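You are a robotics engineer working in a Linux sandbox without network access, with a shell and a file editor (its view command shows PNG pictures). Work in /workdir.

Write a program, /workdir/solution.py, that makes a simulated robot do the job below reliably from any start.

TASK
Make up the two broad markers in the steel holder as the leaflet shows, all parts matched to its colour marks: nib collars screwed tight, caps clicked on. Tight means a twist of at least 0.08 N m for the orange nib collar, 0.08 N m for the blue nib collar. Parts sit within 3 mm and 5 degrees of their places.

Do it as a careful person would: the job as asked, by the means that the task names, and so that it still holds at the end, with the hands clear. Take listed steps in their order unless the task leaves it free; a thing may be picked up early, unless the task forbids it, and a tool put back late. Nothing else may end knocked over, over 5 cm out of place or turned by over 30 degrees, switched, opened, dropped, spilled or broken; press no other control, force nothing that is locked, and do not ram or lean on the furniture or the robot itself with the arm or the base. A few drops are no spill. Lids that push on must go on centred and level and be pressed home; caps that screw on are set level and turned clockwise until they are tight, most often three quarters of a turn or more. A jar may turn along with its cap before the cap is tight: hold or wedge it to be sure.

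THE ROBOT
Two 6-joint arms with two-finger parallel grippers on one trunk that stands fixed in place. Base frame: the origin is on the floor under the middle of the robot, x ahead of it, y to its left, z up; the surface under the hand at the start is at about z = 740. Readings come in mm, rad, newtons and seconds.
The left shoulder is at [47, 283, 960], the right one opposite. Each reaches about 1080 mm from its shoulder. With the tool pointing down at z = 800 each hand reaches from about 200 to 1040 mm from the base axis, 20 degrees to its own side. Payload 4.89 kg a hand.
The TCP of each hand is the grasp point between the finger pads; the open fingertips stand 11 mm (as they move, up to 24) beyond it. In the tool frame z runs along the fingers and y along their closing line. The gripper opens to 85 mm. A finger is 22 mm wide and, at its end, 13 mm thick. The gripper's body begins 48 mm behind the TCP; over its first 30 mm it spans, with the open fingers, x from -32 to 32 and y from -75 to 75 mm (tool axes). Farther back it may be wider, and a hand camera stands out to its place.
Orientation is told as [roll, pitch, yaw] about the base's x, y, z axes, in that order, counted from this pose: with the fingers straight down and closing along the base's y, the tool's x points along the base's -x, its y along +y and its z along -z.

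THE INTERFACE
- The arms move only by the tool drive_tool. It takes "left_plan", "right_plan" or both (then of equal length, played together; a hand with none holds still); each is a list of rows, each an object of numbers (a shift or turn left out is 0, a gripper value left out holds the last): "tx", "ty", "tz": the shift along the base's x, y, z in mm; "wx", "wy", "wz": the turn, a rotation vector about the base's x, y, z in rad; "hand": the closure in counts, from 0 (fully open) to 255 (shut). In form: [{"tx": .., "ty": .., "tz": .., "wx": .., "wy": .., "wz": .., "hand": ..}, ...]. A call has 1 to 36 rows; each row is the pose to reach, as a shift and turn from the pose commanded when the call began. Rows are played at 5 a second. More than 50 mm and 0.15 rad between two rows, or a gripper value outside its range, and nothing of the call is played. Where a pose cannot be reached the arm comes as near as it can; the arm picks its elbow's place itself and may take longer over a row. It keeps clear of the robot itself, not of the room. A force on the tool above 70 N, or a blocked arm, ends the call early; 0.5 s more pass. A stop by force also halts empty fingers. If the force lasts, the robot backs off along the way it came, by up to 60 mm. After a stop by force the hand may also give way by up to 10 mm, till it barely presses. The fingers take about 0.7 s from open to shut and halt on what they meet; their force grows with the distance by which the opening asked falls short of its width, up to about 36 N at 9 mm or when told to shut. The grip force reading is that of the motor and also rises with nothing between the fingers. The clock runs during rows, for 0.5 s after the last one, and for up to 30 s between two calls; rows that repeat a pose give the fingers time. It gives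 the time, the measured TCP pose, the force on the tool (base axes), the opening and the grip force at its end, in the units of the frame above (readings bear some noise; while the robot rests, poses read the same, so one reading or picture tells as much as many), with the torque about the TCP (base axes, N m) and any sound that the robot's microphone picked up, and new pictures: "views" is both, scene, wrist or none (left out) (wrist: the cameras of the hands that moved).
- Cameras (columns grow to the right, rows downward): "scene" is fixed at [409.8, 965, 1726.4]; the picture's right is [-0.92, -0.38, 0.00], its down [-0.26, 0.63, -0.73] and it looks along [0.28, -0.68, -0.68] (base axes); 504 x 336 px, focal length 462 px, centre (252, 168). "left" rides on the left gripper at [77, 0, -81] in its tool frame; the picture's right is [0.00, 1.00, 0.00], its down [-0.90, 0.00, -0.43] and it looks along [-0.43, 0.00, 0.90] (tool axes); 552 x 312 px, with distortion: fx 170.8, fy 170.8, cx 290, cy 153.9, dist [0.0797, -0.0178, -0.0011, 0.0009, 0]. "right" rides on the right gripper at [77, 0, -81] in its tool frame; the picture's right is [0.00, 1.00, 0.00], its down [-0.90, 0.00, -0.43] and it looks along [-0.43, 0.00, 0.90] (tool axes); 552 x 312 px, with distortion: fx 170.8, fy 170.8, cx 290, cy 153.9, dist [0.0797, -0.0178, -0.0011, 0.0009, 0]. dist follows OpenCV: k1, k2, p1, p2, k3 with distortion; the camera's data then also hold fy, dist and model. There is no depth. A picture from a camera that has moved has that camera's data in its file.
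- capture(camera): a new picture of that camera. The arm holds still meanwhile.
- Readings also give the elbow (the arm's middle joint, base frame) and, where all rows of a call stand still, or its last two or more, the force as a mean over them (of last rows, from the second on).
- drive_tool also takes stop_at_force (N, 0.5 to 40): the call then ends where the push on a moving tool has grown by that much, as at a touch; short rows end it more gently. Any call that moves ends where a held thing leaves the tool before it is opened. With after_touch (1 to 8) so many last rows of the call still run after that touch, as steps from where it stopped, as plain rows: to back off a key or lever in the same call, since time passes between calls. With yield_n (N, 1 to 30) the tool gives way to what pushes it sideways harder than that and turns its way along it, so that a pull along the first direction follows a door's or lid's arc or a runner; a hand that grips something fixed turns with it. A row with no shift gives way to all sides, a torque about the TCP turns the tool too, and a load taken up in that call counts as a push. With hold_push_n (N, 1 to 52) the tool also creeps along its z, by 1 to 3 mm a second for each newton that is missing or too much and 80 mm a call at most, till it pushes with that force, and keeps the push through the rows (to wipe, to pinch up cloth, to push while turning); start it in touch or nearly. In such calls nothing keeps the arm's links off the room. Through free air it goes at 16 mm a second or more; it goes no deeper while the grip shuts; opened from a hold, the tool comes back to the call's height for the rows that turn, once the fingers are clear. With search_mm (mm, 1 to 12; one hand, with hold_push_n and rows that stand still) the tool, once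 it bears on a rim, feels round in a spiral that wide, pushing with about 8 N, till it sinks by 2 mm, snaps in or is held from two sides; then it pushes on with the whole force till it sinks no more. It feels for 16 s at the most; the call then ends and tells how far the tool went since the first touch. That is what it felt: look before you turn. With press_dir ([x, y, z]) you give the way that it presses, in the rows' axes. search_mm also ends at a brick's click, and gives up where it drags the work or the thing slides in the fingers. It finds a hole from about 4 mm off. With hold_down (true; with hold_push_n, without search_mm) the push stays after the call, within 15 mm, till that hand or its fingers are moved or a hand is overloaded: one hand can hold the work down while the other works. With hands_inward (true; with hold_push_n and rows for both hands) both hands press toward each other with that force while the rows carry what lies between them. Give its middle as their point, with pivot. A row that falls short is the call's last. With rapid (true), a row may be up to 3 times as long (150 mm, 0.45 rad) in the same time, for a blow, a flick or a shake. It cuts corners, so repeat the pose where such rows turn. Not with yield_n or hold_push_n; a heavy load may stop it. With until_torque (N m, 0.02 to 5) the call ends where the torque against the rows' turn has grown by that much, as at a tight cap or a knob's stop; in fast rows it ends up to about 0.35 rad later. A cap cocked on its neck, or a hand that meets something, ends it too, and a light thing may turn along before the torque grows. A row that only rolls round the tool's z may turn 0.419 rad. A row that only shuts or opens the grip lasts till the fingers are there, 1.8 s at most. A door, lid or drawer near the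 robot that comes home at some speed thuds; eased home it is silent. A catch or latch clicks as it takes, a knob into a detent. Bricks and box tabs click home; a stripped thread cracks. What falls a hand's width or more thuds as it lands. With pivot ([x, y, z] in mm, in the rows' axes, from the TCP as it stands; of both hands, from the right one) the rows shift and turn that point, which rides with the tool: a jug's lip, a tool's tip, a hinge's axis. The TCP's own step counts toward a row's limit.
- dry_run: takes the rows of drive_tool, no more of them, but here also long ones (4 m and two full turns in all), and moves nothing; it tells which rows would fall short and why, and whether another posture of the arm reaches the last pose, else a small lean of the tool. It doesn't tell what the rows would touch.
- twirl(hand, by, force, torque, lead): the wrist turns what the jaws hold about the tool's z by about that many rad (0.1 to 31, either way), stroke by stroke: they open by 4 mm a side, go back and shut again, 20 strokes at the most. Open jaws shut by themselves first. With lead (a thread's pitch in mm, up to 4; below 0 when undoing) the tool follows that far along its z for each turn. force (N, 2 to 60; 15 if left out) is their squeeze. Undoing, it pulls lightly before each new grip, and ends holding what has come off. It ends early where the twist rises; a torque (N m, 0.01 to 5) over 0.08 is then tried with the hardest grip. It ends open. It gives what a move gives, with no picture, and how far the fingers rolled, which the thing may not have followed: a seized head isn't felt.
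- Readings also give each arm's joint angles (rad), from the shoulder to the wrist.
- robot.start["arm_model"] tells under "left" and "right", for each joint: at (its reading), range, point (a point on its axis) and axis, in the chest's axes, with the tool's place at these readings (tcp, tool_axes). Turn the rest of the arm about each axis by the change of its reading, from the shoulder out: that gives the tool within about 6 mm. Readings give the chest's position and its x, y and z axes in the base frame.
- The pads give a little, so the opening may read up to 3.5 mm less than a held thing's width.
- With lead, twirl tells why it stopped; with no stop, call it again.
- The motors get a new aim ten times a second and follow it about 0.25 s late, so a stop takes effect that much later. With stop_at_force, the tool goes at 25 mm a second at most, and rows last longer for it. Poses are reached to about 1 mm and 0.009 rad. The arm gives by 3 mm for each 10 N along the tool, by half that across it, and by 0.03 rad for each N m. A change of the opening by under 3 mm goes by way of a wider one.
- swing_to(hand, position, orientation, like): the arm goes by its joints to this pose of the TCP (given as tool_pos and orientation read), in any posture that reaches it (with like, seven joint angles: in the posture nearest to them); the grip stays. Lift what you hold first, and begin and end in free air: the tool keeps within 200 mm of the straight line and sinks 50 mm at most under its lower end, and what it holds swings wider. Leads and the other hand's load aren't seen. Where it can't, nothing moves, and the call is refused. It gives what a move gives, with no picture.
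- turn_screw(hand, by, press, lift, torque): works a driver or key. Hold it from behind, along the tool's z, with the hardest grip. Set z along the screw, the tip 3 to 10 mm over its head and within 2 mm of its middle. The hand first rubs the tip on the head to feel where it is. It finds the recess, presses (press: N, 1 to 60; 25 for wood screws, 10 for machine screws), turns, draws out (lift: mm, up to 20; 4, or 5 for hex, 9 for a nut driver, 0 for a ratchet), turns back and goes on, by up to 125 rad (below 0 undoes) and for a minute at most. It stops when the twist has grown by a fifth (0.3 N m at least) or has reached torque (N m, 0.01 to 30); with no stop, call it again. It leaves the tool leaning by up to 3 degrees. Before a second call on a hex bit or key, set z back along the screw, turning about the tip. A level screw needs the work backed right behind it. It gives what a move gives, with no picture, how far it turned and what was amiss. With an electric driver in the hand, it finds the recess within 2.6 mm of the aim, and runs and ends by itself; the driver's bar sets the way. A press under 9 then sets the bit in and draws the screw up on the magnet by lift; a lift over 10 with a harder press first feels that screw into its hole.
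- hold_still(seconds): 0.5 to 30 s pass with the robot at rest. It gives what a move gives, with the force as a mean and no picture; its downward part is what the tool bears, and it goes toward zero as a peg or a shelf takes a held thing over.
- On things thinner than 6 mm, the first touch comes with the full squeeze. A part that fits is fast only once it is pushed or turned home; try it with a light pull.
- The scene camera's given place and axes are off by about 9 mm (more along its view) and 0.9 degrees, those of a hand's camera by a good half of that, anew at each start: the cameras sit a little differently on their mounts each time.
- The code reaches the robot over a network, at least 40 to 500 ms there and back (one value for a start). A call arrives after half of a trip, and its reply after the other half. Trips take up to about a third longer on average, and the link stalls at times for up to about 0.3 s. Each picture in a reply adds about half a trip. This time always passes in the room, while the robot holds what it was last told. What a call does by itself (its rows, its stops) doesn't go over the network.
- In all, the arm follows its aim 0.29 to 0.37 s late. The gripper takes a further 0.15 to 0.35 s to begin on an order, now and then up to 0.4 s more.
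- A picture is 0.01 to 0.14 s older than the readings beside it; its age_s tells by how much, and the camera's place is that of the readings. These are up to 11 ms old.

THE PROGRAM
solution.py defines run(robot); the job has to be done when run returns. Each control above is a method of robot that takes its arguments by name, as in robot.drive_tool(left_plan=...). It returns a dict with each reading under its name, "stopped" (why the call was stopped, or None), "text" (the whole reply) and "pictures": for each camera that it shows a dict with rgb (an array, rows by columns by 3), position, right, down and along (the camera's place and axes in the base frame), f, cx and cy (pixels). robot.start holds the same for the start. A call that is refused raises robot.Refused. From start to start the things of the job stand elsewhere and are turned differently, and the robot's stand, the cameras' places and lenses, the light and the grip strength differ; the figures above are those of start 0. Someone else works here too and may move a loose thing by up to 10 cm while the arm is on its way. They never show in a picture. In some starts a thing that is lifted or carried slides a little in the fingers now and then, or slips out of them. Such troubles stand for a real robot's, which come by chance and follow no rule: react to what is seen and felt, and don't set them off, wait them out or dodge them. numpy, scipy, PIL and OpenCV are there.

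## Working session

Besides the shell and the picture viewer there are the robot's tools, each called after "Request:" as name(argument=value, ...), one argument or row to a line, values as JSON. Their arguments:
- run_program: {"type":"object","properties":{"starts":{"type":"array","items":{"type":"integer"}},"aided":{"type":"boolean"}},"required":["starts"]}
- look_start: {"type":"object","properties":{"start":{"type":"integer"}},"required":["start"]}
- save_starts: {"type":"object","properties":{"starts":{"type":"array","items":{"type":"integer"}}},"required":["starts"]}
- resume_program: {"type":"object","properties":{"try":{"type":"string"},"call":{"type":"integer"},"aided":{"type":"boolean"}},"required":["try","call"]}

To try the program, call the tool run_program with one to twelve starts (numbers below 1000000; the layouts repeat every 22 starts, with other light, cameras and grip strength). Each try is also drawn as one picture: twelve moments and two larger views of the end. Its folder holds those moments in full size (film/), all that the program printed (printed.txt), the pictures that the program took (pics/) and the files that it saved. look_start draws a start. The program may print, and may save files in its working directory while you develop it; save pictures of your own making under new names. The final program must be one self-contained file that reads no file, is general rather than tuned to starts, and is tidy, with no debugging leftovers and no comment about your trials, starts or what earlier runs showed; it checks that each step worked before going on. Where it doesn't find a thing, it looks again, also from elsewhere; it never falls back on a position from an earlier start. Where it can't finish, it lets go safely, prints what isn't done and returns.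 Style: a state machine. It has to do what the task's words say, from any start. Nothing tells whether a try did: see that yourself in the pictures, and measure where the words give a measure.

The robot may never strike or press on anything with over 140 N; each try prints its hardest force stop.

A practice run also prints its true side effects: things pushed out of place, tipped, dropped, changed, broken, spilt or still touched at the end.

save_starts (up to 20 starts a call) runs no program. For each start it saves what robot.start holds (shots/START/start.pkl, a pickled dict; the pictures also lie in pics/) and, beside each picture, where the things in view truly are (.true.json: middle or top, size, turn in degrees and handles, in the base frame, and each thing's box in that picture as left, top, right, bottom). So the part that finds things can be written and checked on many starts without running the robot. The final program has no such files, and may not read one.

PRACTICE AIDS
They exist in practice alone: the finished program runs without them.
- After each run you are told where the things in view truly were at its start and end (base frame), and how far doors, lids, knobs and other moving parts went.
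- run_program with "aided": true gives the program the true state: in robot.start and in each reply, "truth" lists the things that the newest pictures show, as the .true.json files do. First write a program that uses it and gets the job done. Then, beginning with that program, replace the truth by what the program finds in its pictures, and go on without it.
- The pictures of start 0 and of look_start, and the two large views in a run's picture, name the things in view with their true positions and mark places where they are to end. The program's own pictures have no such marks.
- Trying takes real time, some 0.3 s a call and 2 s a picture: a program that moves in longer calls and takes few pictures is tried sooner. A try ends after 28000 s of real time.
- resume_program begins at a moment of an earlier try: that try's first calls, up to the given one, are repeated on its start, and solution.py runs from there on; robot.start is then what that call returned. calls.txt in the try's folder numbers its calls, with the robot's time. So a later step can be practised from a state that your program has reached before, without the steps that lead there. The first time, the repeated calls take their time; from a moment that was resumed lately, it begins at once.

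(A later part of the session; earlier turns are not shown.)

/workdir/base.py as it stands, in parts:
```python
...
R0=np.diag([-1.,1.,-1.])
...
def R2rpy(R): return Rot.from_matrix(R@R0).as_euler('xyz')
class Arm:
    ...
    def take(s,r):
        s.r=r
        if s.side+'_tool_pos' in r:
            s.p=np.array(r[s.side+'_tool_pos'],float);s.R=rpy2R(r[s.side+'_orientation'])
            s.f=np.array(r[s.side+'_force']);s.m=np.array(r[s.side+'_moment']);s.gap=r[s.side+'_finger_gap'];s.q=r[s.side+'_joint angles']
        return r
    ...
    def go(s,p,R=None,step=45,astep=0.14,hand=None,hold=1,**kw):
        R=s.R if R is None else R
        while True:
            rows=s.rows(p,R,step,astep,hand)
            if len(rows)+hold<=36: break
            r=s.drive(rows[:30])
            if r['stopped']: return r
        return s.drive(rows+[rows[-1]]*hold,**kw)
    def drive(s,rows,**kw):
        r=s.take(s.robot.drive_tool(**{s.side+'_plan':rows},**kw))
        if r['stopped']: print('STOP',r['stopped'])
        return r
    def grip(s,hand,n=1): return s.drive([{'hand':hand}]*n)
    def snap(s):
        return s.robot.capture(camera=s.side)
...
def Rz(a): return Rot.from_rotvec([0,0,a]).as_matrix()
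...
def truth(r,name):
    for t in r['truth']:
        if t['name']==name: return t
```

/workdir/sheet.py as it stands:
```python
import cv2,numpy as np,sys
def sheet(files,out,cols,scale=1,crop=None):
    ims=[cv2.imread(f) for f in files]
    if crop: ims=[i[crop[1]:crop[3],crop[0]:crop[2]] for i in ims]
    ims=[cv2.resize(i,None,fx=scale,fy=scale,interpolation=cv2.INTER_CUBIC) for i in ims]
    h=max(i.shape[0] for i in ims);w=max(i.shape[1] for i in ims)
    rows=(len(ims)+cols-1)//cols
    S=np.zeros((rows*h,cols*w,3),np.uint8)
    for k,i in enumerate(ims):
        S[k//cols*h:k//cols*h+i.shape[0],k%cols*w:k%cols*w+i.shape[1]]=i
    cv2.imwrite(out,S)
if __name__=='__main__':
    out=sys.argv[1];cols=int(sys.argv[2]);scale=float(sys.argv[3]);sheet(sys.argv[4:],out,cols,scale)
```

View /workdir/tmp/a.png

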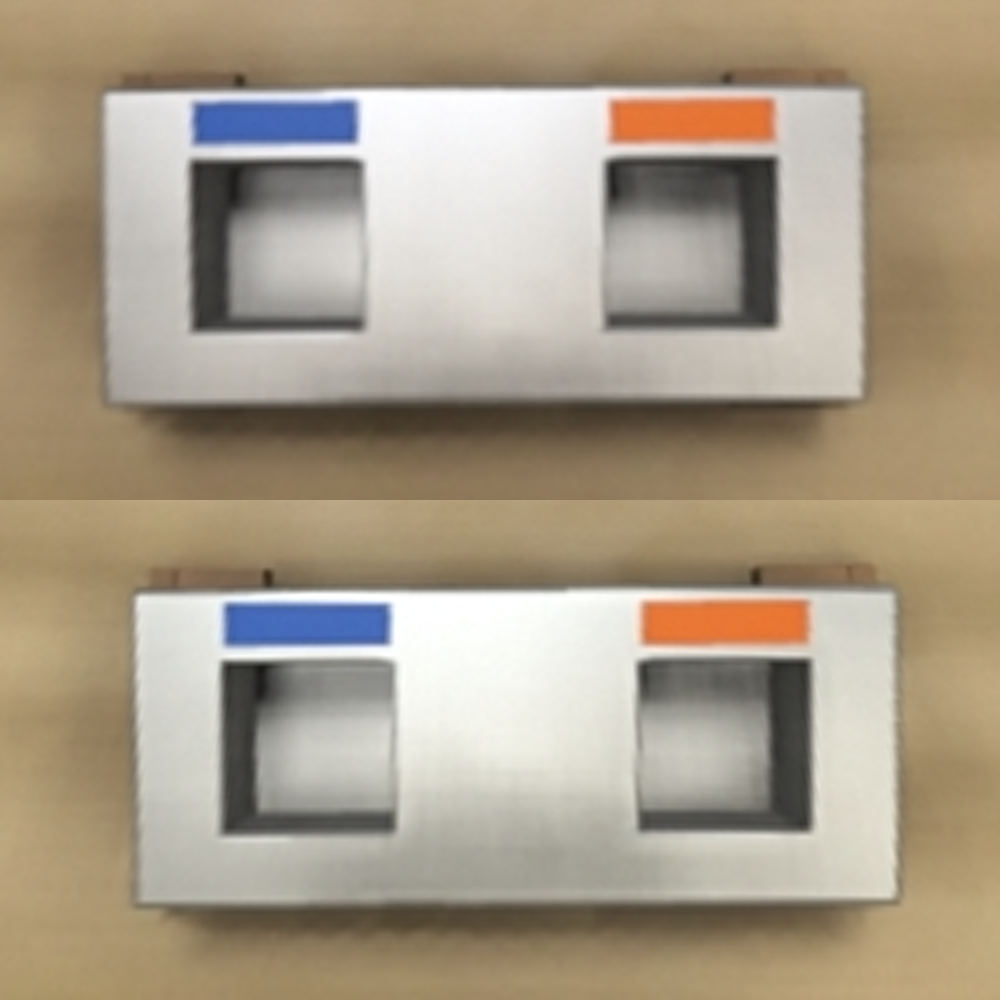

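```bash
cd /workdir
cat > e4.py <<'E'
np.set_printoptions(precision=2,suppress=True,linewidth=200)
def cnt(g): return int(round(255*(1-g/85)))
def show(a,r,tag,name=None):
    t=truth(r,name) if name and 'truth' in r else None
    print(tag,a.p,'f',a.f,'m',a.m,'gap',a.gap,r[a.side+'_gripper_force'],r['stopped'],t and (t['centre'],t['yaw'],t['tilt']),[l for l in r['text'].split('\n') if not any(k in l for k in('_tool_pos','_orientation','_force','_moment','_gap','_joint','_elbow','chest','clock','joints allow'))])
def run(robot):
    L=Arm(robot,'left');R=Arm(robot,'right')
    T={t['name']:t for t in robot.start['truth']}
    R.go([560,-450,1050],R0)
    h=np.array(T['steel marker holder']['centre'])+[-0.4,-0.5,18]
    a=L
    for g in (30,60,90,120,150,180,210,240,255,0):
        r=a.grip(g);print(g,a.gap,r['left_gripper_force'])
    def pick(name,up,yaw,op):
        t=T[name];c=np.array(t['centre']);c[2]=t['foot_top_z'][0]+up
        Rr=Rz(yaw)@R0
        a.go([c[0],c[1],980],Rr,hand=cnt(op));a.go(c+[0,0,50],Rr);a.go(c,Rr,step=25,hold=2)
        r=a.grip(255);r=a.drive([{}]*2,views='wrist');show(a,r,'grip',name)
        r=a.go([c[0],c[1],1000],Rr,step=30,views='wrist');show(a,r,'lift',name)
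        return c
    for col,s in(('orange',1),('blue',-1)):
        name=col+' marker barrel';y=np.radians((T[name]['yaw']+45)%90-45)
        pick(name,70,y,60)
        tgt=h+[0,s*40,70]
        a.go([tgt[0],tgt[1],1000],R0);a.go(tgt+[0,0,8],R0);r=a.go(tgt+[0,0,4],R0,hold=2,views='both');show(a,r,'above',name)
        r=a.go(tgt+[0,0,-40],R0,step=5,stop_at_force=6,views='wrist');show(a,r,'down',name)
        if a.p[2]>tgt[2]-10:
            r=a.drive([{}]*4,hold_push_n=12,search_mm=4,views='wrist');show(a,r,'search',name)
        r=a.grip(cnt(48));r=a.go([a.p[0],a.p[1],950],views='both');show(a,r,'done',name)
    for col,s in(('orange',1),('blue',-1)):
        name=col+' ink cartridge'
        pick(name,96+12,0,35)
        tgt=h+[0,s*40,60+108]
        a.go([tgt[0],tgt[1],1000],R0);a.go(tgt+[0,0,12],R0);r=a.go(tgt+[0,0,6],R0,hold=2,views='both');show(a,r,'above',name)
        r=a.go(tgt+[0,0,-100],R0,step=5,stop_at_force=4,views='both');show(a,r,'down',name)
        if a.p[2]>tgt[2]-10:
            r=a.drive([{}]*4,hold_push_n=8,search_mm=4,views='wrist');show(a,r,'search',name)
            r=a.go(tgt+[0,0,-100],R0,step=5,stop_at_force=4,views='both');show(a,r,'down',name)
        r=a.grip(cnt(35));r=a.go([a.p[0],a.p[1],950],views='both');show(a,r,'done',name)
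E
cat base.py e4.py > solution.py
```

```text
(no output)
```

Request:
run_program(
  starts=[5],
  aided=true,
)

```text
start 5: the program ran to its end; ended at 109 s after 61 calls; force stops 0; side effects: none; picture: runs/007_start5/film.png
truly, at the start (base frame, mm): orange marker barrel middle [673.0, 272.0, 793.0], turned -39.0 degrees; orange ink cartridge middle [841.0, 93.0, 798.0], turned -90.0 degrees; blue marker barrel middle [749.0, 386.0, 785.0], turned 56.0 degrees; blue ink cartridge middle [841.0, 157.0, 798.0], turned -90.0 degrees; orange nib collar middle [608.0, 63.0, 767.0], turned -34.0 degrees; orange broad marker cap middle [756.0, -78.0, 766.0], turned -34.0 degrees; blue nib collar middle [647.0, 4.0, 775.0], turned -61.0 degrees; blue broad marker cap middle [637.0, 153.0, 766.0], turned 107.0 degrees; steel marker holder middle [726.0, 125.0, 766.0], turned -90.0 degrees; marker project board middle [766.0, 125.0, 757.0], turned -90.0 degrees
truly, at the end (base frame, mm): orange marker barrel middle [726.0, 165.0, 801.0], turned 0.0 degrees; orange ink cartridge middle [726.0, 165.0, 808.0], turned -104.0 degrees; blue marker barrel middle [726.0, 84.0, 801.0], turned 90.0 degrees; blue ink cartridge middle [725.0, 84.0, 808.0], turned -90.0 degrees; orange nib collar middle [608.0, 63.0, 767.0], turned -34.0 degrees; orange broad marker cap middle [756.0, -78.0, 766.0], turned -34.0 degrees; blue nib collar middle [647.0, 4.0, 775.0], turned -61.0 degrees; blue broad marker cap middle [637.0, 153.0, 766.0], turned 107.0 degrees; steel marker holder middle [726.0, 125.0, 766.0], turned -90.0 degrees; marker project board middle [766.0, 125.0, 757.0], turned -90.0 degrees; broad marker leaflet middle [1122.0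, 247.0, 873.0], turned -92.0 degrees
[]
grip [840.3  92.2 857.6] f [ 0.2  0.3 -0.4] m [ 0.02  0.05 -0.01] gap 12.7 33.8 None ([841.0, 92.0, 798.0], -90.0, 0) ['left_mean force: [0.27, 0.15, 0.1]', 'right_mean force: [-0.22, -0.21, -0.04]']
lift [ 842.8   91.3 1001.3] f [0.8 0.5 0.9] m [ 0.02  0.01 -0.01] gap 12.7 33.8 None ([843.0, 92.0, 942.0], -90.0, 0) []
above [726.3 164.1 956.7] f [-0.2  0.6 -0.2] m [-0.02 -0.01 -0.01] gap 12.7 33.8 None ([727.0, 164.0, 897.0], -90.0, 0) ['left_mean force: [-0.01, -0.01, 0.04]', 'right_mean force: [-0.11, -0.11, 0.15]']
STOP stopped in row 19 (left hand): the force on the tool changed by as much as was asked; the commanded pose now lies on the row's line, as far along as the tool got
down [728.  162.3 870.9] f [-0.6  0.1  2.3] m [0.05 0.06 0.  ] gap 12.7 33.8 stopped in row 19 (left hand): the force on the tool changed by as much as was asked; the commanded pose now lies on the row's line, as far along as the tool got ([728.0, 163.0, 811.0], -90.0, 1) ["stopped in row 19 (left hand): the force on the tool changed by as much as was asked; the commanded pose now lies on the row's line, as far along as the tool got"]
done [727.4 163.  950.8] f [ 0.  -0.1 -0.5] m [-0.02 -0.01 -0.01] gap 35.6 0.1 None ([726.0, 165.0, 808.0], -104.0, 0) []
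grip [839.2 157.2 860.4] f [-0.5 -0.5  0.5] m [-0.02  0.02  0.01] gap 12.9 33.7 None ([841.0, 157.0, 798.0], -90.0, 0) ['left_mean force: [-0.04, -0.2, 0.22]', 'right_mean force: [-0.18, 0.15, -0.1]']
lift [844.8 158.1 998.5] f [-0.8 -0.5 -0.3] m [ 0.01  0.01 -0.01] gap 12.9 33.8 None ([846.0, 157.0, 936.0], -90.0, 1) []
above [726.3  84.7 957.5] f [ 0.8  0.3 -0.8] m [0.02 0.03 0.01] gap 12.9 33.5 None ([728.0, 84.0, 895.0], -90.0, 1) ['left_mean force: [0.14, 0.34, -0.2]', 'right_mean force: [-0.03, 0.17, 0.2]']
STOP stopped in row 21 (left hand): the force on the tool changed by as much as was asked; the commanded pose now lies on the row's line, as far along as the tool got
down [725.5  84.1 870.5] f [ 1.1 -0.2  1. ] m [-0.01 -0.1   0.01] gap 12.9 34.4 stopped in row 21 (left hand): the force on the tool changed by as much as was asked; the commanded pose now lies on the row's line, as far along as the tool got ([726.0, 84.0, 808.0], -90.0, 2) ["stopped in row 21 (left hand): the force on the tool changed by as much as was asked; the commanded pose now lies on the row's line, as far along as the tool got"]
done [726.   84.3 948.1] f [-0.5 -0.5  0.4] m [0.01 0.03 0.  ] gap 35.6 0.1 None ([725.0, 84.0, 808.0], -90.0, 0) []
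```

```bash
cd /workdir; cut -c1-210 runs/007_start5/printed.txt | head -28; ls runs/007_start5/pics/*.png | xargs -n1 basename | tr '\n' ' '
```

```text
30 75.2 0.0
60 65.3 0.0
90 55.3 0.1
120 45.2 0.0
150 35.2 0.1
180 25.1 0.1
210 15.0 0.1
240 4.8 0.1
255 0.0 27.8
0 84.8 0.0
grip [673.  273.2 817.6] f [-0.9  0.  -0.1] m [-0.01 -0.01  0.01] gap 32.2 33.6 None ([674.0, 272.0, 793.0], -39.0, 0) ['left_mean force: [0.08, -0.11, 0.08]', 'right_mean force: [-0.01, -0.17, 0.25]']
lift [672.  273.2 998. ] f [-1.   0.9 -0.2] m [ 0.01 -0.01 -0.01] gap 32.2 33.6 None ([673.0, 273.0, 973.0], -39.0, 0) []
above [726.4 164.5 857.9] f [ 0.3 -0.5 -0.7] m [-0.01 -0.05  0.02] gap 32.2 33.7 None ([727.0, 165.0, 833.0], 0.0, 0) ['left_mean force: [0.2, -0.21, -0.69]', 'right_mean force: [0.27, -0.07, -0.03]']
STOP stopped in row 3 (left hand): the force on the tool changed by as much as was asked; the commanded pose now lies on the row's line, as far along as the tool got
down [727.  164.  852.7] f [-0.6 -0.3  0.3] m [0.07 0.05 0.03] gap 32.2 33.5 stopped in row 3 (left hand): the force on the tool changed by as much as was asked; the commanded pose now lies on the row's line, a
STOP stopped in row 4 (left hand): it sank and bears again, or is held from two sides; the commanded pose is now the measured one
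search [726.3 165.3 825.8] f [ 0.1 -0.6  1.9] m [ 0.    0.   -0.01] gap 32.2 33.6 stopped in row 4 (left hand): it sank and bears again, or is held from two sides; the commanded pose is now the measured one ([7
done [728.6 166.9 947.5] f [ 0.2 -0.1  0.2] m [-0.04  0.04  0.01] gap 48.4 0.1 None ([727.0, 165.0, 801.0], 0.0, 0) []
grip [747.3 384.7 809.1] f [ 0.3  0.2 -0.1] m [-0.01 -0.01  0.  ] gap 32.0 33.8 None ([748.0, 384.0, 785.0], 56.0, 0) ['left_mean force: [0.2, -0.13, 0.36]', 'right_mean force: [-0.21, -0.07, 0.07]']
lift [748.1 389.3 999.2] f [-0.4 -0.1 -0.1] m [ 0.01 -0.03 -0.01] gap 32.0 33.7 None ([749.0, 389.0, 975.0], 56.0, 1) []
above [724.5  84.2 858.8] f [-0.1  0.  -0.4] m [0.03 0.01 0.02] gap 32.0 34.2 None ([725.0, 84.0, 835.0], 90.0, 1) ['left_mean force: [-0.24, -0.39, -0.35]', 'right_mean force: [0.1, -0.03, -0.24]']
STOP stopped in row 4 (left hand): the force on the tool changed by as much as was asked; the commanded pose now lies on the row's line, as far along as the tool got
down [722.9  83.6 852.9] f [-0.5  0.2  1.2] m [0.07 0.01 0.01] gap 32.0 34.3 stopped in row 4 (left hand): the force on the tool changed by as much as was asked; the commanded pose now lies on the row's line, a
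STOP stopped in row 4 (left hand): it sank and bears again, or is held from two sides; the commanded pose is now the measured one
search [726.   84.4 825.3] f [ 0.3 -0.1  0.5] m [0.01 0.02 0.  ] gap 32.0 34.0 stopped in row 4 (left hand): it sank and bears again, or is held from two sides; the commanded pose is now the measured one ([727.
done [727.3  84.7 950.7] f [ 0.3 -0.1  0.3] m [-0.02  0.02 -0.05] gap 47.5 0.1 None ([727.0, 85.0, 801.0], 90.0, 0) []
grip [840.3  92.2 857.6] f [ 0.2  0.3 -0.4] m [ 0.02  0.05 -0.01] gap 12.7 33.8 None ([841.0, 92.0, 798.0], -90.0, 0) ['left_mean force: [0.27, 0.15, 0.1]', 'right_mean force: [-0.22, -0.21, -0.04]']
lift [ 842.8   91.3 1001.3] f [0.8 0.5 0.9] m [ 0.02  0.01 -0.01] gap 12.7 33.8 None ([843.0, 92.0, 942.0], -90.0, 0) []
000_left.png 000_right.png 000_scene.png 020_left.png 021_left.png 025_left.png 025_scene.png 026_left.png 027_left.png 030_left.png 030_scene.png 036_left.png 037_left.png 041_left.png 041_scene.png 042_left.png 043_left.png 046_left.png 046_scene.png 052_left.png 053_left.png 057_left.png 057_scene.png 058_left.png 058_scene.png 060_left.png 060_scene.png 066_left.png 067_left.png 071_left.png 071_scene.png 072_left.png 072_scene.png 074_left.png 074_scene.png 
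```

```bash
cd /workdir
cat > e5.py <<'E'
np.set_printoptions(precision=2,suppress=True,linewidth=200)
def run(robot):
    a=Arm(robot,'left')
    cp=a.p.copy();cR=R0.copy()
    def mv(p,R,step=45,hold=1,tag=''):
        nonlocal cp,cR
        sp,sR=a.p,a.R;a.p,a.R=cp,cR
        rows=a.rows(p,R,step);a.drive(rows+[rows[-1]]*hold);cp,cR=np.array(p,float),R
        print(tag,cp,'err',a.p-cp,Rot.from_matrix(a.R@cR.T).as_rotvec()*1000,a.r['clock'])
    P=np.array([726,165,1000.])
    mv(P,R0,tag='far')
    for k in range(3): mv(P,R0,tag='still')
    for d in ([0,0,-40],[0,0,-80],[0,0,-90],[0,0,-100],[0,0,-110],[0,0,-120],[0,0,-130],[0,0,-140]): mv(P+d,R0,step=10,tag='down')
    Q=P+[0,0,-140]
    for d in (.3,.6,.9,1.2,1.5,1.8,2.1,1.8,1.5,1.2,.9,.6,.3,0,-.3,-.6): mv(Q+[d,0,0],R0,tag='x')
    for d in (.5,1,1.5,2,1.5,1,.5,0,-.5): mv(Q+[0,d,0],R0,tag='y')
    for k in range(2):
        mv(P,R0,tag='up');mv(P,R0,tag='still');mv(Q,R0,tag='down');mv(Q,R0,tag='still')
    mv(P+[0,150,0],R0,tag='far');mv(Q,R0,tag='far');mv(P+[-100,-150,0],Rz(1)@R0,tag='far');mv(Q,R0,tag='far')
    for k in range(3):
        r=a.take(robot.hold_still(seconds=5));print(a.p-cp)
E
cat base.py e5.py > solution.py
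```

```text
(no output)
```

Request:
run_program(
  starts=[5],
)

```text
start 5: the program ran to its end; ended at 82 s after 52 calls; force stops 0; side effects: none; picture: runs/008_start5/film.png
truly, at the start (base frame, mm): orange marker barrel middle [673.0, 272.0, 793.0], turned -39.0 degrees; orange ink cartridge middle [841.0, 93.0, 798.0], turned -90.0 degrees; blue marker barrel middle [749.0, 386.0, 785.0], turned 56.0 degrees; blue ink cartridge middle [841.0, 157.0, 798.0], turned -90.0 degrees; orange nib collar middle [608.0, 63.0, 767.0], turned -34.0 degrees; orange broad marker cap middle [756.0, -78.0, 766.0], turned -34.0 degrees; blue nib collar middle [647.0, 4.0, 775.0], turned -61.0 degrees; blue broad marker cap middle [637.0, 153.0, 766.0], turned 107.0 degrees; steel marker holder middle [726.0, 125.0, 766.0], turned -90.0 degrees; marker project board middle [766.0, 125.0, 757.0], turned -90.0 degrees
truly, at the end (base frame, mm): orange marker barrel middle [673.0, 272.0, 793.0], turned -39.0 degrees; orange ink cartridge middle [841.0, 93.0, 798.0], turned -90.0 degrees; blue marker barrel middle [749.0, 386.0, 785.0], turned 56.0 degrees; blue ink cartridge middle [841.0, 157.0, 798.0], turned -90.0 degrees; orange nib collar middle [608.0, 63.0, 767.0], turned -34.0 degrees; orange broad marker cap middle [756.0, -78.0, 766.0], turned -34.0 degrees; blue nib collar middle [647.0, 4.0, 775.0], turned -61.0 degrees; blue broad marker cap middle [637.0, 153.0, 766.0], turned 107.0 degrees; steel marker holder middle [726.0, 125.0, 766.0], turned -90.0 degrees; marker project board middle [766.0, 125.0, 757.0], turned -90.0 degrees; broad marker leaflet middle [1122.0, 247.0, 873.0], turned -92.0 degrees
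 -0.5  0.5] [0. 0. 0.] 11.7
down [726. 165. 890.] err [-0.9  0.6 -1.1] [0. 0. 0.] 12.8
down [726. 165. 880.] err [-0.5 -0.6 -1. ] [0. 0. 0.] 14.0
down [726. 165. 870.] err [ 0.9 -1.1 -0.2] [0. 0. 0.] 15.2
down [726. 165. 860.] err [-0.3 -0.5 -0.7] [ 0.  0. -2.] 16.3
x [726.3 165.  860. ] err [ 0.6  0.  -0.8] [0. 0. 0.] 17.4
x [726.6 165.  860. ] err [ 0.3  0.  -0.7] [0. 0. 0.] 18.6
x [726.9 165.  860. ] err [ 0.   0.  -0.7] [0. 0. 0.] 19.7
x [727.2 165.  860. ] err [-0.3  0.  -0.7] [0. 0. 0.] 20.9
x [727.5 165.  860. ] err [ 0.1  0.3 -0.7] [0. 0. 0.] 22.0
x [727.8 165.  860. ] err [-0.2  0.3 -0.7] [0. 0. 0.] 23.1
x [728.1 165.  860. ] err [ 0.5  0.5 -0.6] [0. 0. 0.] 24.2
x [727.8 165.  860. ] err [1.  0.4 0.3] [0. 0. 0.] 25.4
x [727.5 165.  860. ] err [1.3 0.4 0.3] [0. 0. 0.] 26.5
x [727.2 165.  860. ] err [ 0.4  0.  -0.7] [0. 0. 0.] 27.7
x [726.9 165.  860. ] err [ 0.7  0.  -0.7] [0. 0. 0.] 28.8
x [726.6 165.  860. ] err [ 1.   0.  -0.7] [0. 0. 0.] 30.0
x [726.3 165.  860. ] err [ 0.3  0.  -0.6] [0. 0. 0.] 31.1
x [726. 165. 860.] err [ 0.6  0.  -0.7] [0. 0. 0.] 32.2
x [725.7 165.  860. ] err [-0.3  0.6 -0.6] [0. 0. 0.] 33.4
x [725.4 165.  860. ] err [ 0.1  0.5 -0.6] [0. 0. 0.] 34.5
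y [726.  165.5 860. ] err [0.5 0.4 0.4] [0. 0. 0.] 35.7
y [726. 166. 860.] err [ 0.5 -0.2  0.4] [0. 0. 0.] 36.8
y [726.  166.5 860. ] err [1.2 0.7 0.3] [0. 0. 0.] 37.9
y [726. 167. 860.] err [ 0.1 -0.1  0.4] [0. 0. 0.] 39.1
y [726.  166.5 860. ] err [0.1 0.4 0.3] [0. 0. 0.] 40.2
y [726. 166. 860.] err [-0.4 -0.4  0.3] [0. 0. 0.] 41.4
y [726.  165.5 860. ] err [-0.4  0.1  0.3] [0. 0. 0.] 42.5
y [726. 165. 860.] err [-0.9 -0.2 -0.6] [0. 0. 0.] 43.6
y [726.  164.5 860. ] err [-0.8  0.3 -0.5] [0. 0. 0.] 44.8
up [ 726.  165. 1000.] err [-1.1  3.3 -2. ] [0. 0. 0.] 46.5
still [ 726.  165. 1000.] err [-1.   3.2 -2.2] [0. 0. 0.] 47.6
down [726. 165. 860.] err [-0.6  0.7  2.2] [0. 0. 0.] 49.4
still [726. 165. 860.] err [-0.7  0.5  2.2] [0. 0. 0.] 50.5
up [ 726.  165. 1000.] err [-1.3  0.6  0.3] [0. 0. 0.] 52.3
still [ 726.  165. 1000.] err [-1.2  0.6  0.2] [0. 0. 0.] 53.4
down [726. 165. 860.] err [-1.3  1.4  0.9] [ 0.  0. -2.] 55.2
still [726. 165. 860.] err [-1.3  1.4  1. ] [0. 0. 0.] 56.3
far [ 726.  315. 1000.] err [ 2.1 -0.5 -1.1] [-2.  0.  0.] 58.2
far [726. 165. 860.] err [1.2 2.9 3.6] [0. 0. 0.] 60.2
far [ 626.   15. 1000.] err [-0.4  3.  -3.7] [-13.19 -16.47 -18.98] 62.7
far [726. 165. 860.] err [-0.1  0.2 -2.3] [0. 0. 0.] 65.3
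[-0.1  0.  -2.1]
[-0.1  0.  -2.1]
[-0.1  0.  -2.1]
```

```bash
cd /workdir; cat runs/008_start5/printed.txt
```

```text
far [ 726.  165. 1000.] err [ 3.1 -4.5 -2.9] [ 0.  2. -2.] 2.5
still [ 726.  165. 1000.] err [ 3.  -4.4 -2.9] [0. 0. 0.] 3.6
still [ 726.  165. 1000.] err [ 3.  -4.4 -2.9] [0. 0. 0.] 4.8
still [ 726.  165. 1000.] err [ 3.  -4.4 -2.9] [0. 0. 0.] 5.9
down [726. 165. 960.] err [ 0.1 -1.2 -0.9] [0. 0. 0.] 7.7
down [726. 165. 920.] err [-0.7 -0.5 -0.7] [0. 0. 0.] 9.4
down [726. 165. 910.] err [-0.7 -0.4 -0.6] [0. 0. 0.] 10.5
down [726. 165. 900.] err [-0.6 -0.5  0.5] [0. 0. 0.] 11.7
down [726. 165. 890.] err [-0.9  0.6 -1.1] [0. 0. 0.] 12.8
down [726. 165. 880.] err [-0.5 -0.6 -1. ] [0. 0. 0.] 14.0
down [726. 165. 870.] err [ 0.9 -1.1 -0.2] [0. 0. 0.] 15.2
down [726. 165. 860.] err [-0.3 -0.5 -0.7] [ 0.  0. -2.] 16.3
x [726.3 165.  860. ] err [ 0.6  0.  -0.8] [0. 0. 0.] 17.4
x [726.6 165.  860. ] err [ 0.3  0.  -0.7] [0. 0. 0.] 18.6
x [726.9 165.  860. ] err [ 0.   0.  -0.7] [0. 0. 0.] 19.7
x [727.2 165.  860. ] err [-0.3  0.  -0.7] [0. 0. 0.] 20.9
x [727.5 165.  860. ] err [ 0.1  0.3 -0.7] [0. 0. 0.] 22.0
x [727.8 165.  860. ] err [-0.2  0.3 -0.7] [0. 0. 0.] 23.1
x [728.1 165.  860. ] err [ 0.5  0.5 -0.6] [0. 0. 0.] 24.2
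x [727.8 165.  860. ] err [1.  0.4 0.3] [0. 0. 0.] 25.4
x [727.5 165.  860. ] err [1.3 0.4 0.3] [0. 0. 0.] 26.5
x [727.2 165.  860. ] err [ 0.4  0.  -0.7] [0. 0. 0.] 27.7
x [726.9 165.  860. ] err [ 0.7  0.  -0.7] [0. 0. 0.] 28.8
x [726.6 165.  860. ] err [ 1.   0.  -0.7] [0. 0. 0.] 30.0
x [726.3 165.  860. ] err [ 0.3  0.  -0.6] [0. 0. 0.] 31.1
x [726. 165. 860.] err [ 0.6  0.  -0.7] [0. 0. 0.] 32.2
x [725.7 165.  860. ] err [-0.3  0.6 -0.6] [0. 0. 0.] 33.4
x [725.4 165.  860. ] err [ 0.1  0.5 -0.6] [0. 0. 0.] 34.5
y [726.  165.5 860. ] err [0.5 0.4 0.4] [0. 0. 0.] 35.7
y [726. 166. 860.] err [ 0.5 -0.2  0.4] [0. 0. 0.] 36.8
y [726.  166.5 860. ] err [1.2 0.7 0.3] [0. 0. 0.] 37.9
y [726. 167. 860.] err [ 0.1 -0.1  0.4] [0. 0. 0.] 39.1
y [726.  166.5 860. ] err [0.1 0.4 0.3] [0. 0. 0.] 40.2
y [726. 166. 860.] err [-0.4 -0.4  0.3] [0. 0. 0.] 41.4
y [726.  165.5 860. ] err [-0.4  0.1  0.3] [0. 0. 0.] 42.5
y [726. 165. 860.] err [-0.9 -0.2 -0.6] [0. 0. 0.] 43.6
y [726.  164.5 860. ] err [-0.8  0.3 -0.5] [0. 0. 0.] 44.8
up [ 726.  165. 1000.] err [-1.1  3.3 -2. ] [0. 0. 0.] 46.5
still [ 726.  165. 1000.] err [-1.   3.2 -2.2] [0. 0. 0.] 47.6
down [726. 165. 860.] err [-0.6  0.7  2.2] [0. 0. 0.] 49.4
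still [726. 165. 860.] err [-0.7  0.5  2.2] [0. 0. 0.] 50.5
up [ 726.  165. 1000.] err [-1.3  0.6  0.3] [0. 0. 0.] 52.3
still [ 726.  165. 1000.] err [-1.2  0.6  0.2] [0. 0. 0.] 53.4
down [726. 165. 860.] err [-1.3  1.4  0.9] [ 0.  0. -2.] 55.2
still [726. 165. 860.] err [-1.3  1.4  1. ] [0. 0. 0.] 56.3
far [ 726.  315. 1000.] err [ 2.1 -0.5 -1.1] [-2.  0.  0.] 58.2
far [726. 165. 860.] err [1.2 2.9 3.6] [0. 0. 0.] 60.2
far [ 626.   15. 1000.] err [-0.4  3.  -3.7] [-13.19 -16.47 -18.98] 62.7
far [726. 165. 860.] err [-0.1  0.2 -2.3] [0. 0. 0.] 65.3
[-0.1  0.  -2.1]
[-0.1  0.  -2.1]
[-0.1  0.  -2.1]
```

```bash
cd /workdir
cat >> base.py <<'E'
np.set_printoptions(precision=2,suppress=True,linewidth=200)
def cnt(g): return int(round(255*(1-g/85)))
def show(a,r,tag,name=None):
    t=truth(r,name) if name and 'truth' in r else None
    print(tag,a.p,'f',a.f,'m',a.m,'gap',a.gap,t and (t['centre'],t['yaw'],t['tilt']),[l for l in r['text'].split('\n') if not any(k in l for k in('_tool_pos','_orientation','_force','_moment','_gap','_joint','_elbow','chest','clock','joints allow','mean force'))])
def settle(a,p,R,tol=0.5):
    for i in range(6):
        if np.linalg.norm((a.p-p)[:2])<tol and abs(a.p[2]-p[2])<1.2: break
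        a.go(a.p+(p-a.p)*0.7,R)
    return i
E
cat > e6.py <<'E'
def run(robot):
    L=Arm(robot,'left');R=Arm(robot,'right')
    T={'orange nib collar':(608,63,740),'blue nib collar':(647,4,748),'blue broad marker cap':(637,153,748),'orange broad marker cap':(756,-78,748)}
    a=L
    def pick(name,up,yaw,op):
        c=np.array(T[name],float)+[-.5,0,up]
        Rr=Rz(yaw)@R0
        a.go([c[0],c[1],980],Rr,hand=cnt(op));a.go(c+[0,0,50],Rr);a.go(c+[0,0,15],Rr,step=20);a.go(c,Rr,step=8,hold=2);print(settle(a,c,Rr))
        r=a.grip(255);r=a.drive([{}]*2,views='wrist');show(a,r,'grip',name)
        up=a.p[2]-T[name][2]
        r=a.go([c[0],c[1],1000],Rr,step=30,views='wrist');show(a,r,'lift',name)
        return up
    S={'orange':np.array([726.2,165.1,0]),'blue':np.array([726.0,84.6,0])}
    for col in S:
        name=col+' nib collar'
        up=pick(name,28,0,50)
        tgt=S[col]+[0,0,856+up]
        a.go([tgt[0],tgt[1],1000],R0);a.go(tgt+[0,0,16],R0);a.go(tgt+[0,0,4],R0,step=6);settle(a,tgt+[0,0,4],R0);r=a.drive([{}],views='both');show(a,r,'above',name)
        r=a.go(tgt+[0,0,-30],R0,step=4,stop_at_force=4,views='both');show(a,r,'down',name);print('bottom at',a.p[2]-up)
        r=a.drive([{}]*3,hold_push_n=6,views='wrist');show(a,r,'push',name);print('bottom at',a.p[2]-up)
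        if col=='orange':
            for k in range(4):
                r=a.take(robot.twirl(hand='left',by=3.14,force=20,torque=0.15,lead=3));show(a,r,'twirl',name);show(a,a.snap()|{'text':''},'',name)
        else:
            for k in range(14):
                r=a.drive([{'wz':-0.1*(i+1)} for i in range(2)],hold_push_n=5,until_torque=0.15,views='wrist');show(a,r,'turn %.2f'%R2rpy(a.R)[2],name)
            a.grip(cnt(45));a.go(a.p,R0);a.grip(255)
            for k in range(7):
                r=a.drive([{'wz':-0.1*(i+1)} for i in range(4)],hold_push_n=5,until_torque=0.15,views='wrist');show(a,r,'turn %.2f'%R2rpy(a.R)[2],name)
                if r['stopped']:break
        r=a.grip(cnt(48));r=a.go([a.p[0],a.p[1],980]);r=a.go(a.p,R0,views='both');show(a,r,'done',name)
E
cat base.py e6.py > solution.py
```

```text
(no output)
```

Request:
resume_program(
  try="runs/007_start5",
  call=61,
  aided=true,
)

```text
start 5: the program ran to its end; ended at 277 s after 74 calls; force stops 0; side effects: mk wick blue on the floor; mk collar blue on the floor; picture: runs/009_start5/film.png
truly, at the start (base frame, mm): orange marker barrel middle [673.0, 272.0, 793.0], turned -39.0 degrees; orange ink cartridge middle [841.0, 93.0, 798.0], turned -90.0 degrees; blue marker barrel middle [749.0, 386.0, 785.0], turned 56.0 degrees; blue ink cartridge middle [841.0, 157.0, 798.0], turned -90.0 degrees; orange nib collar middle [608.0, 63.0, 767.0], turned -34.0 degrees; orange broad marker cap middle [756.0, -78.0, 766.0], turned -34.0 degrees; blue nib collar middle [647.0, 4.0, 775.0], turned -61.0 degrees; blue broad marker cap middle [637.0, 153.0, 766.0], turned 107.0 degrees; steel marker holder middle [726.0, 125.0, 766.0], turned -90.0 degrees; marker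 project board middle [766.0, 125.0, 757.0], turned -90.0 degrees
truly, at the end (base frame, mm): orange marker barrel middle [726.0, 164.0, 801.0], turned -2.0 degrees; blue marker barrel middle [726.0, 84.0, 801.0], turned 90.0 degrees; blue ink cartridge middle [233.0, 243.0, 7.0], turned -130.0 degrees; orange nib collar middle [726.0, 164.0, 864.0], turned -17.0 degrees; orange broad marker cap middle [756.0, -79.0, 766.0], turned -34.0 degrees; blue broad marker cap middle [637.0, 152.0, 766.0], turned 107.0 degrees; steel marker holder middle [726.0, 124.0, 766.0], turned -90.0 degrees; marker project board middle [766.0, 124.0, 757.0], turned -90.0 degrees; broad marker leaflet middle [1122.0, 247.0, 873.0], turned -92.0 degrees
 as far along as the tool got
down [726.1  84.4 869.9] f [-0.2 -0.5  1.2] m [ 0.01 -0.02 -0.02] gap 0.2 ([789.0, 91.0, 15.0], 171.0, 90) ["stopped in row 7 (left hand): the force on the tool changed by as much as was asked; the commanded pose now lies on the row's line, as far along as the tool got"]
bottom at 841.6
push [726.3  84.3 869.8] f [-1.1 -0.3  5.6] m [0.04 0.05 0.  ] gap 0.2 ([789.0, 91.0, 15.0], 171.0, 90) []
bottom at 841.5
turn -0.21 [726.4  83.4 869.8] f [-1.2 -0.2  3.4] m [0.   0.01 0.01] gap 0.2 ([789.0, 91.0, 15.0], 171.0, 90) []
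turn -0.40 [726.   83.4 869.9] f [ 0.7 -0.8  3.8] m [-0.01 -0.03  0.03] gap 0.2 ([789.0, 91.0, 15.0], 171.0, 90) []
turn -0.60 [726.4  83.4 869.8] f [1.6 0.  5.7] m [ 0.03 -0.02  0.05] gap 0.2 ([789.0, 91.0, 15.0], 171.0, 90) []
turn -0.80 [726.1  83.7 869.8] f [ 0.7 -1.4  5.2] m [-0.04 -0.04  0.02] gap 0.2 ([789.0, 91.0, 15.0], 171.0, 90) []
turn -1.00 [726.4  83.4 869.8] f [ 0.4 -1.4  6.4] m [0.01 0.03 0.06] gap 0.2 ([789.0, 91.0, 15.0], 171.0, 90) []
turn -1.20 [726.1  83.4 869.8] f [ 1.5 -0.4  5.7] m [-0.06 -0.05  0.03] gap 0.2 ([789.0, 91.0, 15.0], 171.0, 90) []
turn -1.40 [726.5  83.6 869.8] f [ 0.5 -1.8  5.9] m [-0.02  0.02  0.01] gap 0.2 ([789.0, 91.0, 15.0], 171.0, 90) []
turn -1.60 [726.3  83.3 869.8] f [ 0.5 -0.5  4.7] m [-0.02 -0.04  0.01] gap 0.2 ([789.0, 91.0, 15.0], 171.0, 90) []
turn -1.80 [726.4  83.4 869.8] f [ 0.4 -0.4  4.3] m [-0.03  0.02  0.03] gap 0.2 ([789.0, 91.0, 15.0], 171.0, 90) []
turn -2.00 [726.4  83.7 869.9] f [-0.4 -1.   4.5] m [-0.02  0.    0.02] gap 0.2 ([789.0, 91.0, 15.0], 171.0, 90) []
turn -2.20 [726.4  83.5 869.8] f [ 1.6 -0.9  5.1] m [-0.03  0.02 -0.01] gap 0.2 ([789.0, 91.0, 15.0], 171.0, 90) []
turn -2.40 [726.3  83.2 869.8] f [ 0.2 -2.3  6. ] m [-0.01 -0.03  0.01] gap 0.2 ([789.0, 91.0, 15.0], 171.0, 90) []
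turn -2.60 [726.3  83.5 869.8] f [ 0.4 -1.9  6.1] m [-0.01 -0.01  0.06] gap 0.2 ([789.0, 91.0, 15.0], 171.0, 90) []
turn -2.80 [726.5  83.7 869.8] f [ 0.6 -1.3  4.8] m [-0.03  0.    0.04] gap 0.2 ([789.0, 91.0, 15.0], 171.0, 90) []
STOP stopped in row 3 (left hand): the torque grew by the amount asked; the commanded pose is now the measured one
turn -0.04 [726.4  83.6 869.9] f [0.1 0.7 4.2] m [0.03 0.03 0.02] gap 0.0 ([789.0, 91.0, 15.0], 171.0, 90) ['stopped in row 3 (left hand): the torque grew by the amount asked; the commanded pose is now the measured one']
done [725.8  80.4 976.9] f [-0.6 -0.2  0. ] m [0.   0.03 0.  ] gap 47.9 ([789.0, 91.0, 15.0], 171.0, 90) []
```

```bash
cd /workdir; cut -c1-420 runs/009_start5/printed.txt | head -24; ls runs/009_start5/pics/*.png | xargs -n1 basename | tr '\n' ' '
```

```text
5
grip [606.9  66.1 776.3] f [-12.9  25.1  55.5] m [ 1.57 -0.24  0.49] gap 29.7 ([602.0, 66.0, 767.0], -19.0, 1) ['heard: thud']
lift [606.2  55.4 975.8] f [ 0.5 -0.2 -0.1] m [-0.02  0.04 -0.03] gap 29.7 ([601.0, 55.0, 967.0], -21.0, 4) ['heard: thud, thud']
above [726.5 165.1 896. ] f [-1.3  0.2 -0.7] m [ 0.01  0.01 -0.01] gap 29.7 ([722.0, 165.0, 887.0], -19.0, 2) []
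STOP stopped in row 6 (left hand): the force on the tool changed by as much as was asked; the commanded pose now lies on the row's line, as far along as the tool got
down [728.5 164.5 882. ] f [0.  0.  0.1] m [-0.01 -0.01  0.02] gap 29.7 ([724.0, 165.0, 873.0], -19.0, 2) ["stopped in row 6 (left hand): the force on the tool changed by as much as was asked; the commanded pose now lies on the row's line, as far along as the tool got"]
bottom at 845.7
push [728.6 164.4 882. ] f [0.4 0.  6.3] m [ 0.03  0.01 -0.03] gap 29.7 ([724.0, 165.0, 873.0], -19.0, 1) []
bottom at 845.7
twirl [727.6 164.7 881.5] f [-0.3  0.5  0.7] m [-0.03  0.   -0.02] gap 44.8 ([726.0, 164.0, 868.0], 160.0, 0) ['fingers rolled: 3.142', 'strokes: 3']
 [727.6 164.7 881.5] f [-0.3  0.5  0.7] m [-0.03  0.   -0.02] gap 44.8 ([726.0, 164.0, 868.0], 160.0, 0) ['']
twirl [726.9 165.4 880.3] f [ 0.5  0.6 -0.1] m [-0.01  0.    0.01] gap 44.8 ([726.0, 164.0, 867.0], -18.0, 0) ['fingers rolled: 3.142', 'strokes: 3']
 [726.9 165.4 880.3] f [ 0.5  0.6 -0.1] m [-0.01  0.    0.01] gap 44.8 ([726.0, 164.0, 867.0], -18.0, 0) ['']
twirl [725.8 164.5 879.5] f [0.1 0.6 0.1] m [-0.02  0.02 -0.01] gap 44.8 ([726.0, 164.0, 866.0], 162.0, 0) ['fingers rolled: 3.142', 'strokes: 3']
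 [725.8 164.5 879.5] f [0.1 0.6 0.1] m [-0.02  0.02 -0.01] gap 44.8 ([726.0, 164.0, 866.0], 162.0, 0) ['']
twirl [725.5 164.2 878.5] f [ 0.3  0.4 -0.4] m [-0.05  0.    0.01] gap 44.5 ([726.0, 164.0, 864.0], -17.0, 0) ['fingers rolled: 3.142', 'strokes: 3']
 [725.5 164.2 878.5] f [ 0.3  0.4 -0.4] m [-0.05  0.    0.01] gap 44.5 ([726.0, 164.0, 864.0], -17.0, 0) ['']
done [726. 165. 978.] f [-0.3 -0.3  0.1] m [0.   0.01 0.03] gap 48.3 ([726.0, 164.0, 864.0], -17.0, 0) []
2
grip [646.5   3.9 776.3] f [-0.3  0.1 -0.1] m [-0.03  0.   -0.03] gap 0.2 ([789.0, 91.0, 15.0], 171.0, 90) []
lift [ 648.5    5.2 1001.8] f [-0.2 -0.3  0.2] m [-0.02 -0.01  0.  ] gap 0.2 ([789.0, 91.0, 15.0], 171.0, 90) []
above [726.2  84.7 888.6] f [-1.   0.4  0.2] m [0.02 0.01 0.03] gap 0.2 ([789.0, 91.0, 15.0], 171.0, 90) []
STOP stopped in row 7 (left hand): the force on the tool changed by as much as was asked; the commanded pose now lies on the row's line, as far along as the tool got
down [726.1  84.4 869.9] f [-0.2 -0.5  1.2] m [ 0.01 -0.02 -0.02] gap 0.2 ([789.0, 91.0, 15.0], 171.0, 90) ["stopped in row 7 (left hand): the force on the tool changed by as much as was asked; the commanded pose now lies on the row's line, as far along as the tool got"]
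079_left.png 079_scene.png 093_left.png 094_left.png 102_left.png 102_scene.png 103_left.png 103_scene.png 104_left.png 107_left.png 110_left.png 113_left.png 116_left.png 119_left.png 119_scene.png 127_left.png 129_left.png 140_left.png 140_scene.png 141_left.png 141_scene.png 142_left.png 143_left.png 144_left.png 145_left.png 146_left.png 147_left.png 148_left.png 149_left.png 150_left.png 151_left.png 152_left.png 154_left.png 155_left.png 156_left.png 157_left.png 162_left.png 165_left.png 165_scene.png 
```

View /workdir/runs/009_start5/film.png

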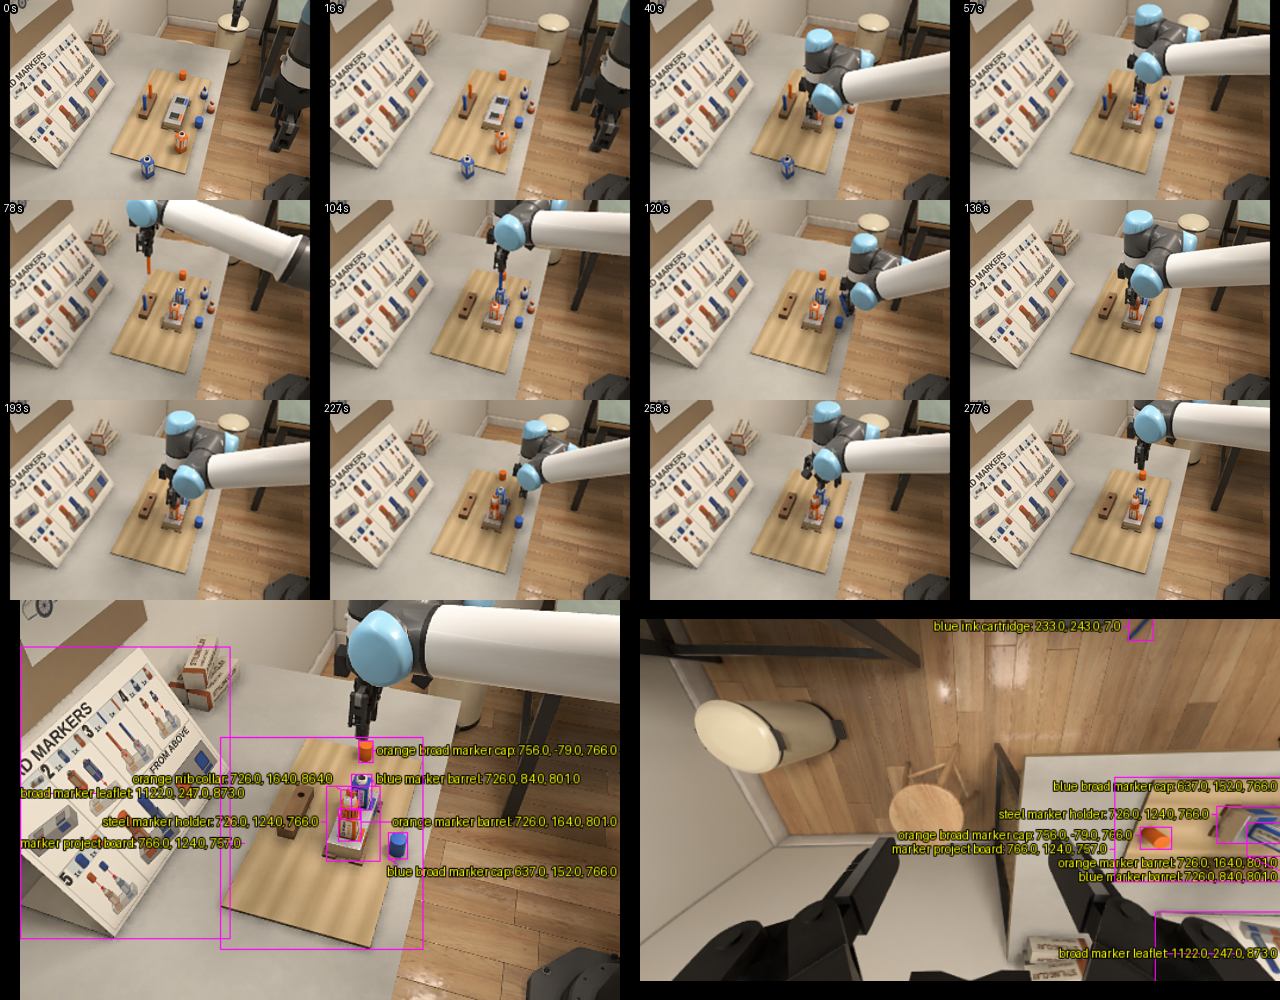

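```bash
cd /workdir; tail -3 runs/007_start5/calls.txt; sed -n 58,70p runs/009_start5/calls.txt; A=runs/009_start5/pics; python3 sheet.py tmp/a.png 3 1.1 $A/079_left.png $A/079_scene.png $A/093_left.png runs/009_start5/film/06* $A/102_left.png $A/119_left.png
```

```text
59 106.3 s drive_tool
60 107.8 s drive_tool
61 109.2 s drive_tool
58 103.2 s drive_tool
59 104.5 s drive_tool
60 105.9 s drive_tool
61 107.3 s drive_tool
62 108.9 s drive_tool
63 110.7 s drive_tool
64 112.0 s drive_tool
65 113.5 s drive_tool
66 114.7 s drive_tool
67 115.8 s drive_tool
68 117.6 s drive_tool
69 118.7 s drive_tool
70 119.9 s drive_tool
```

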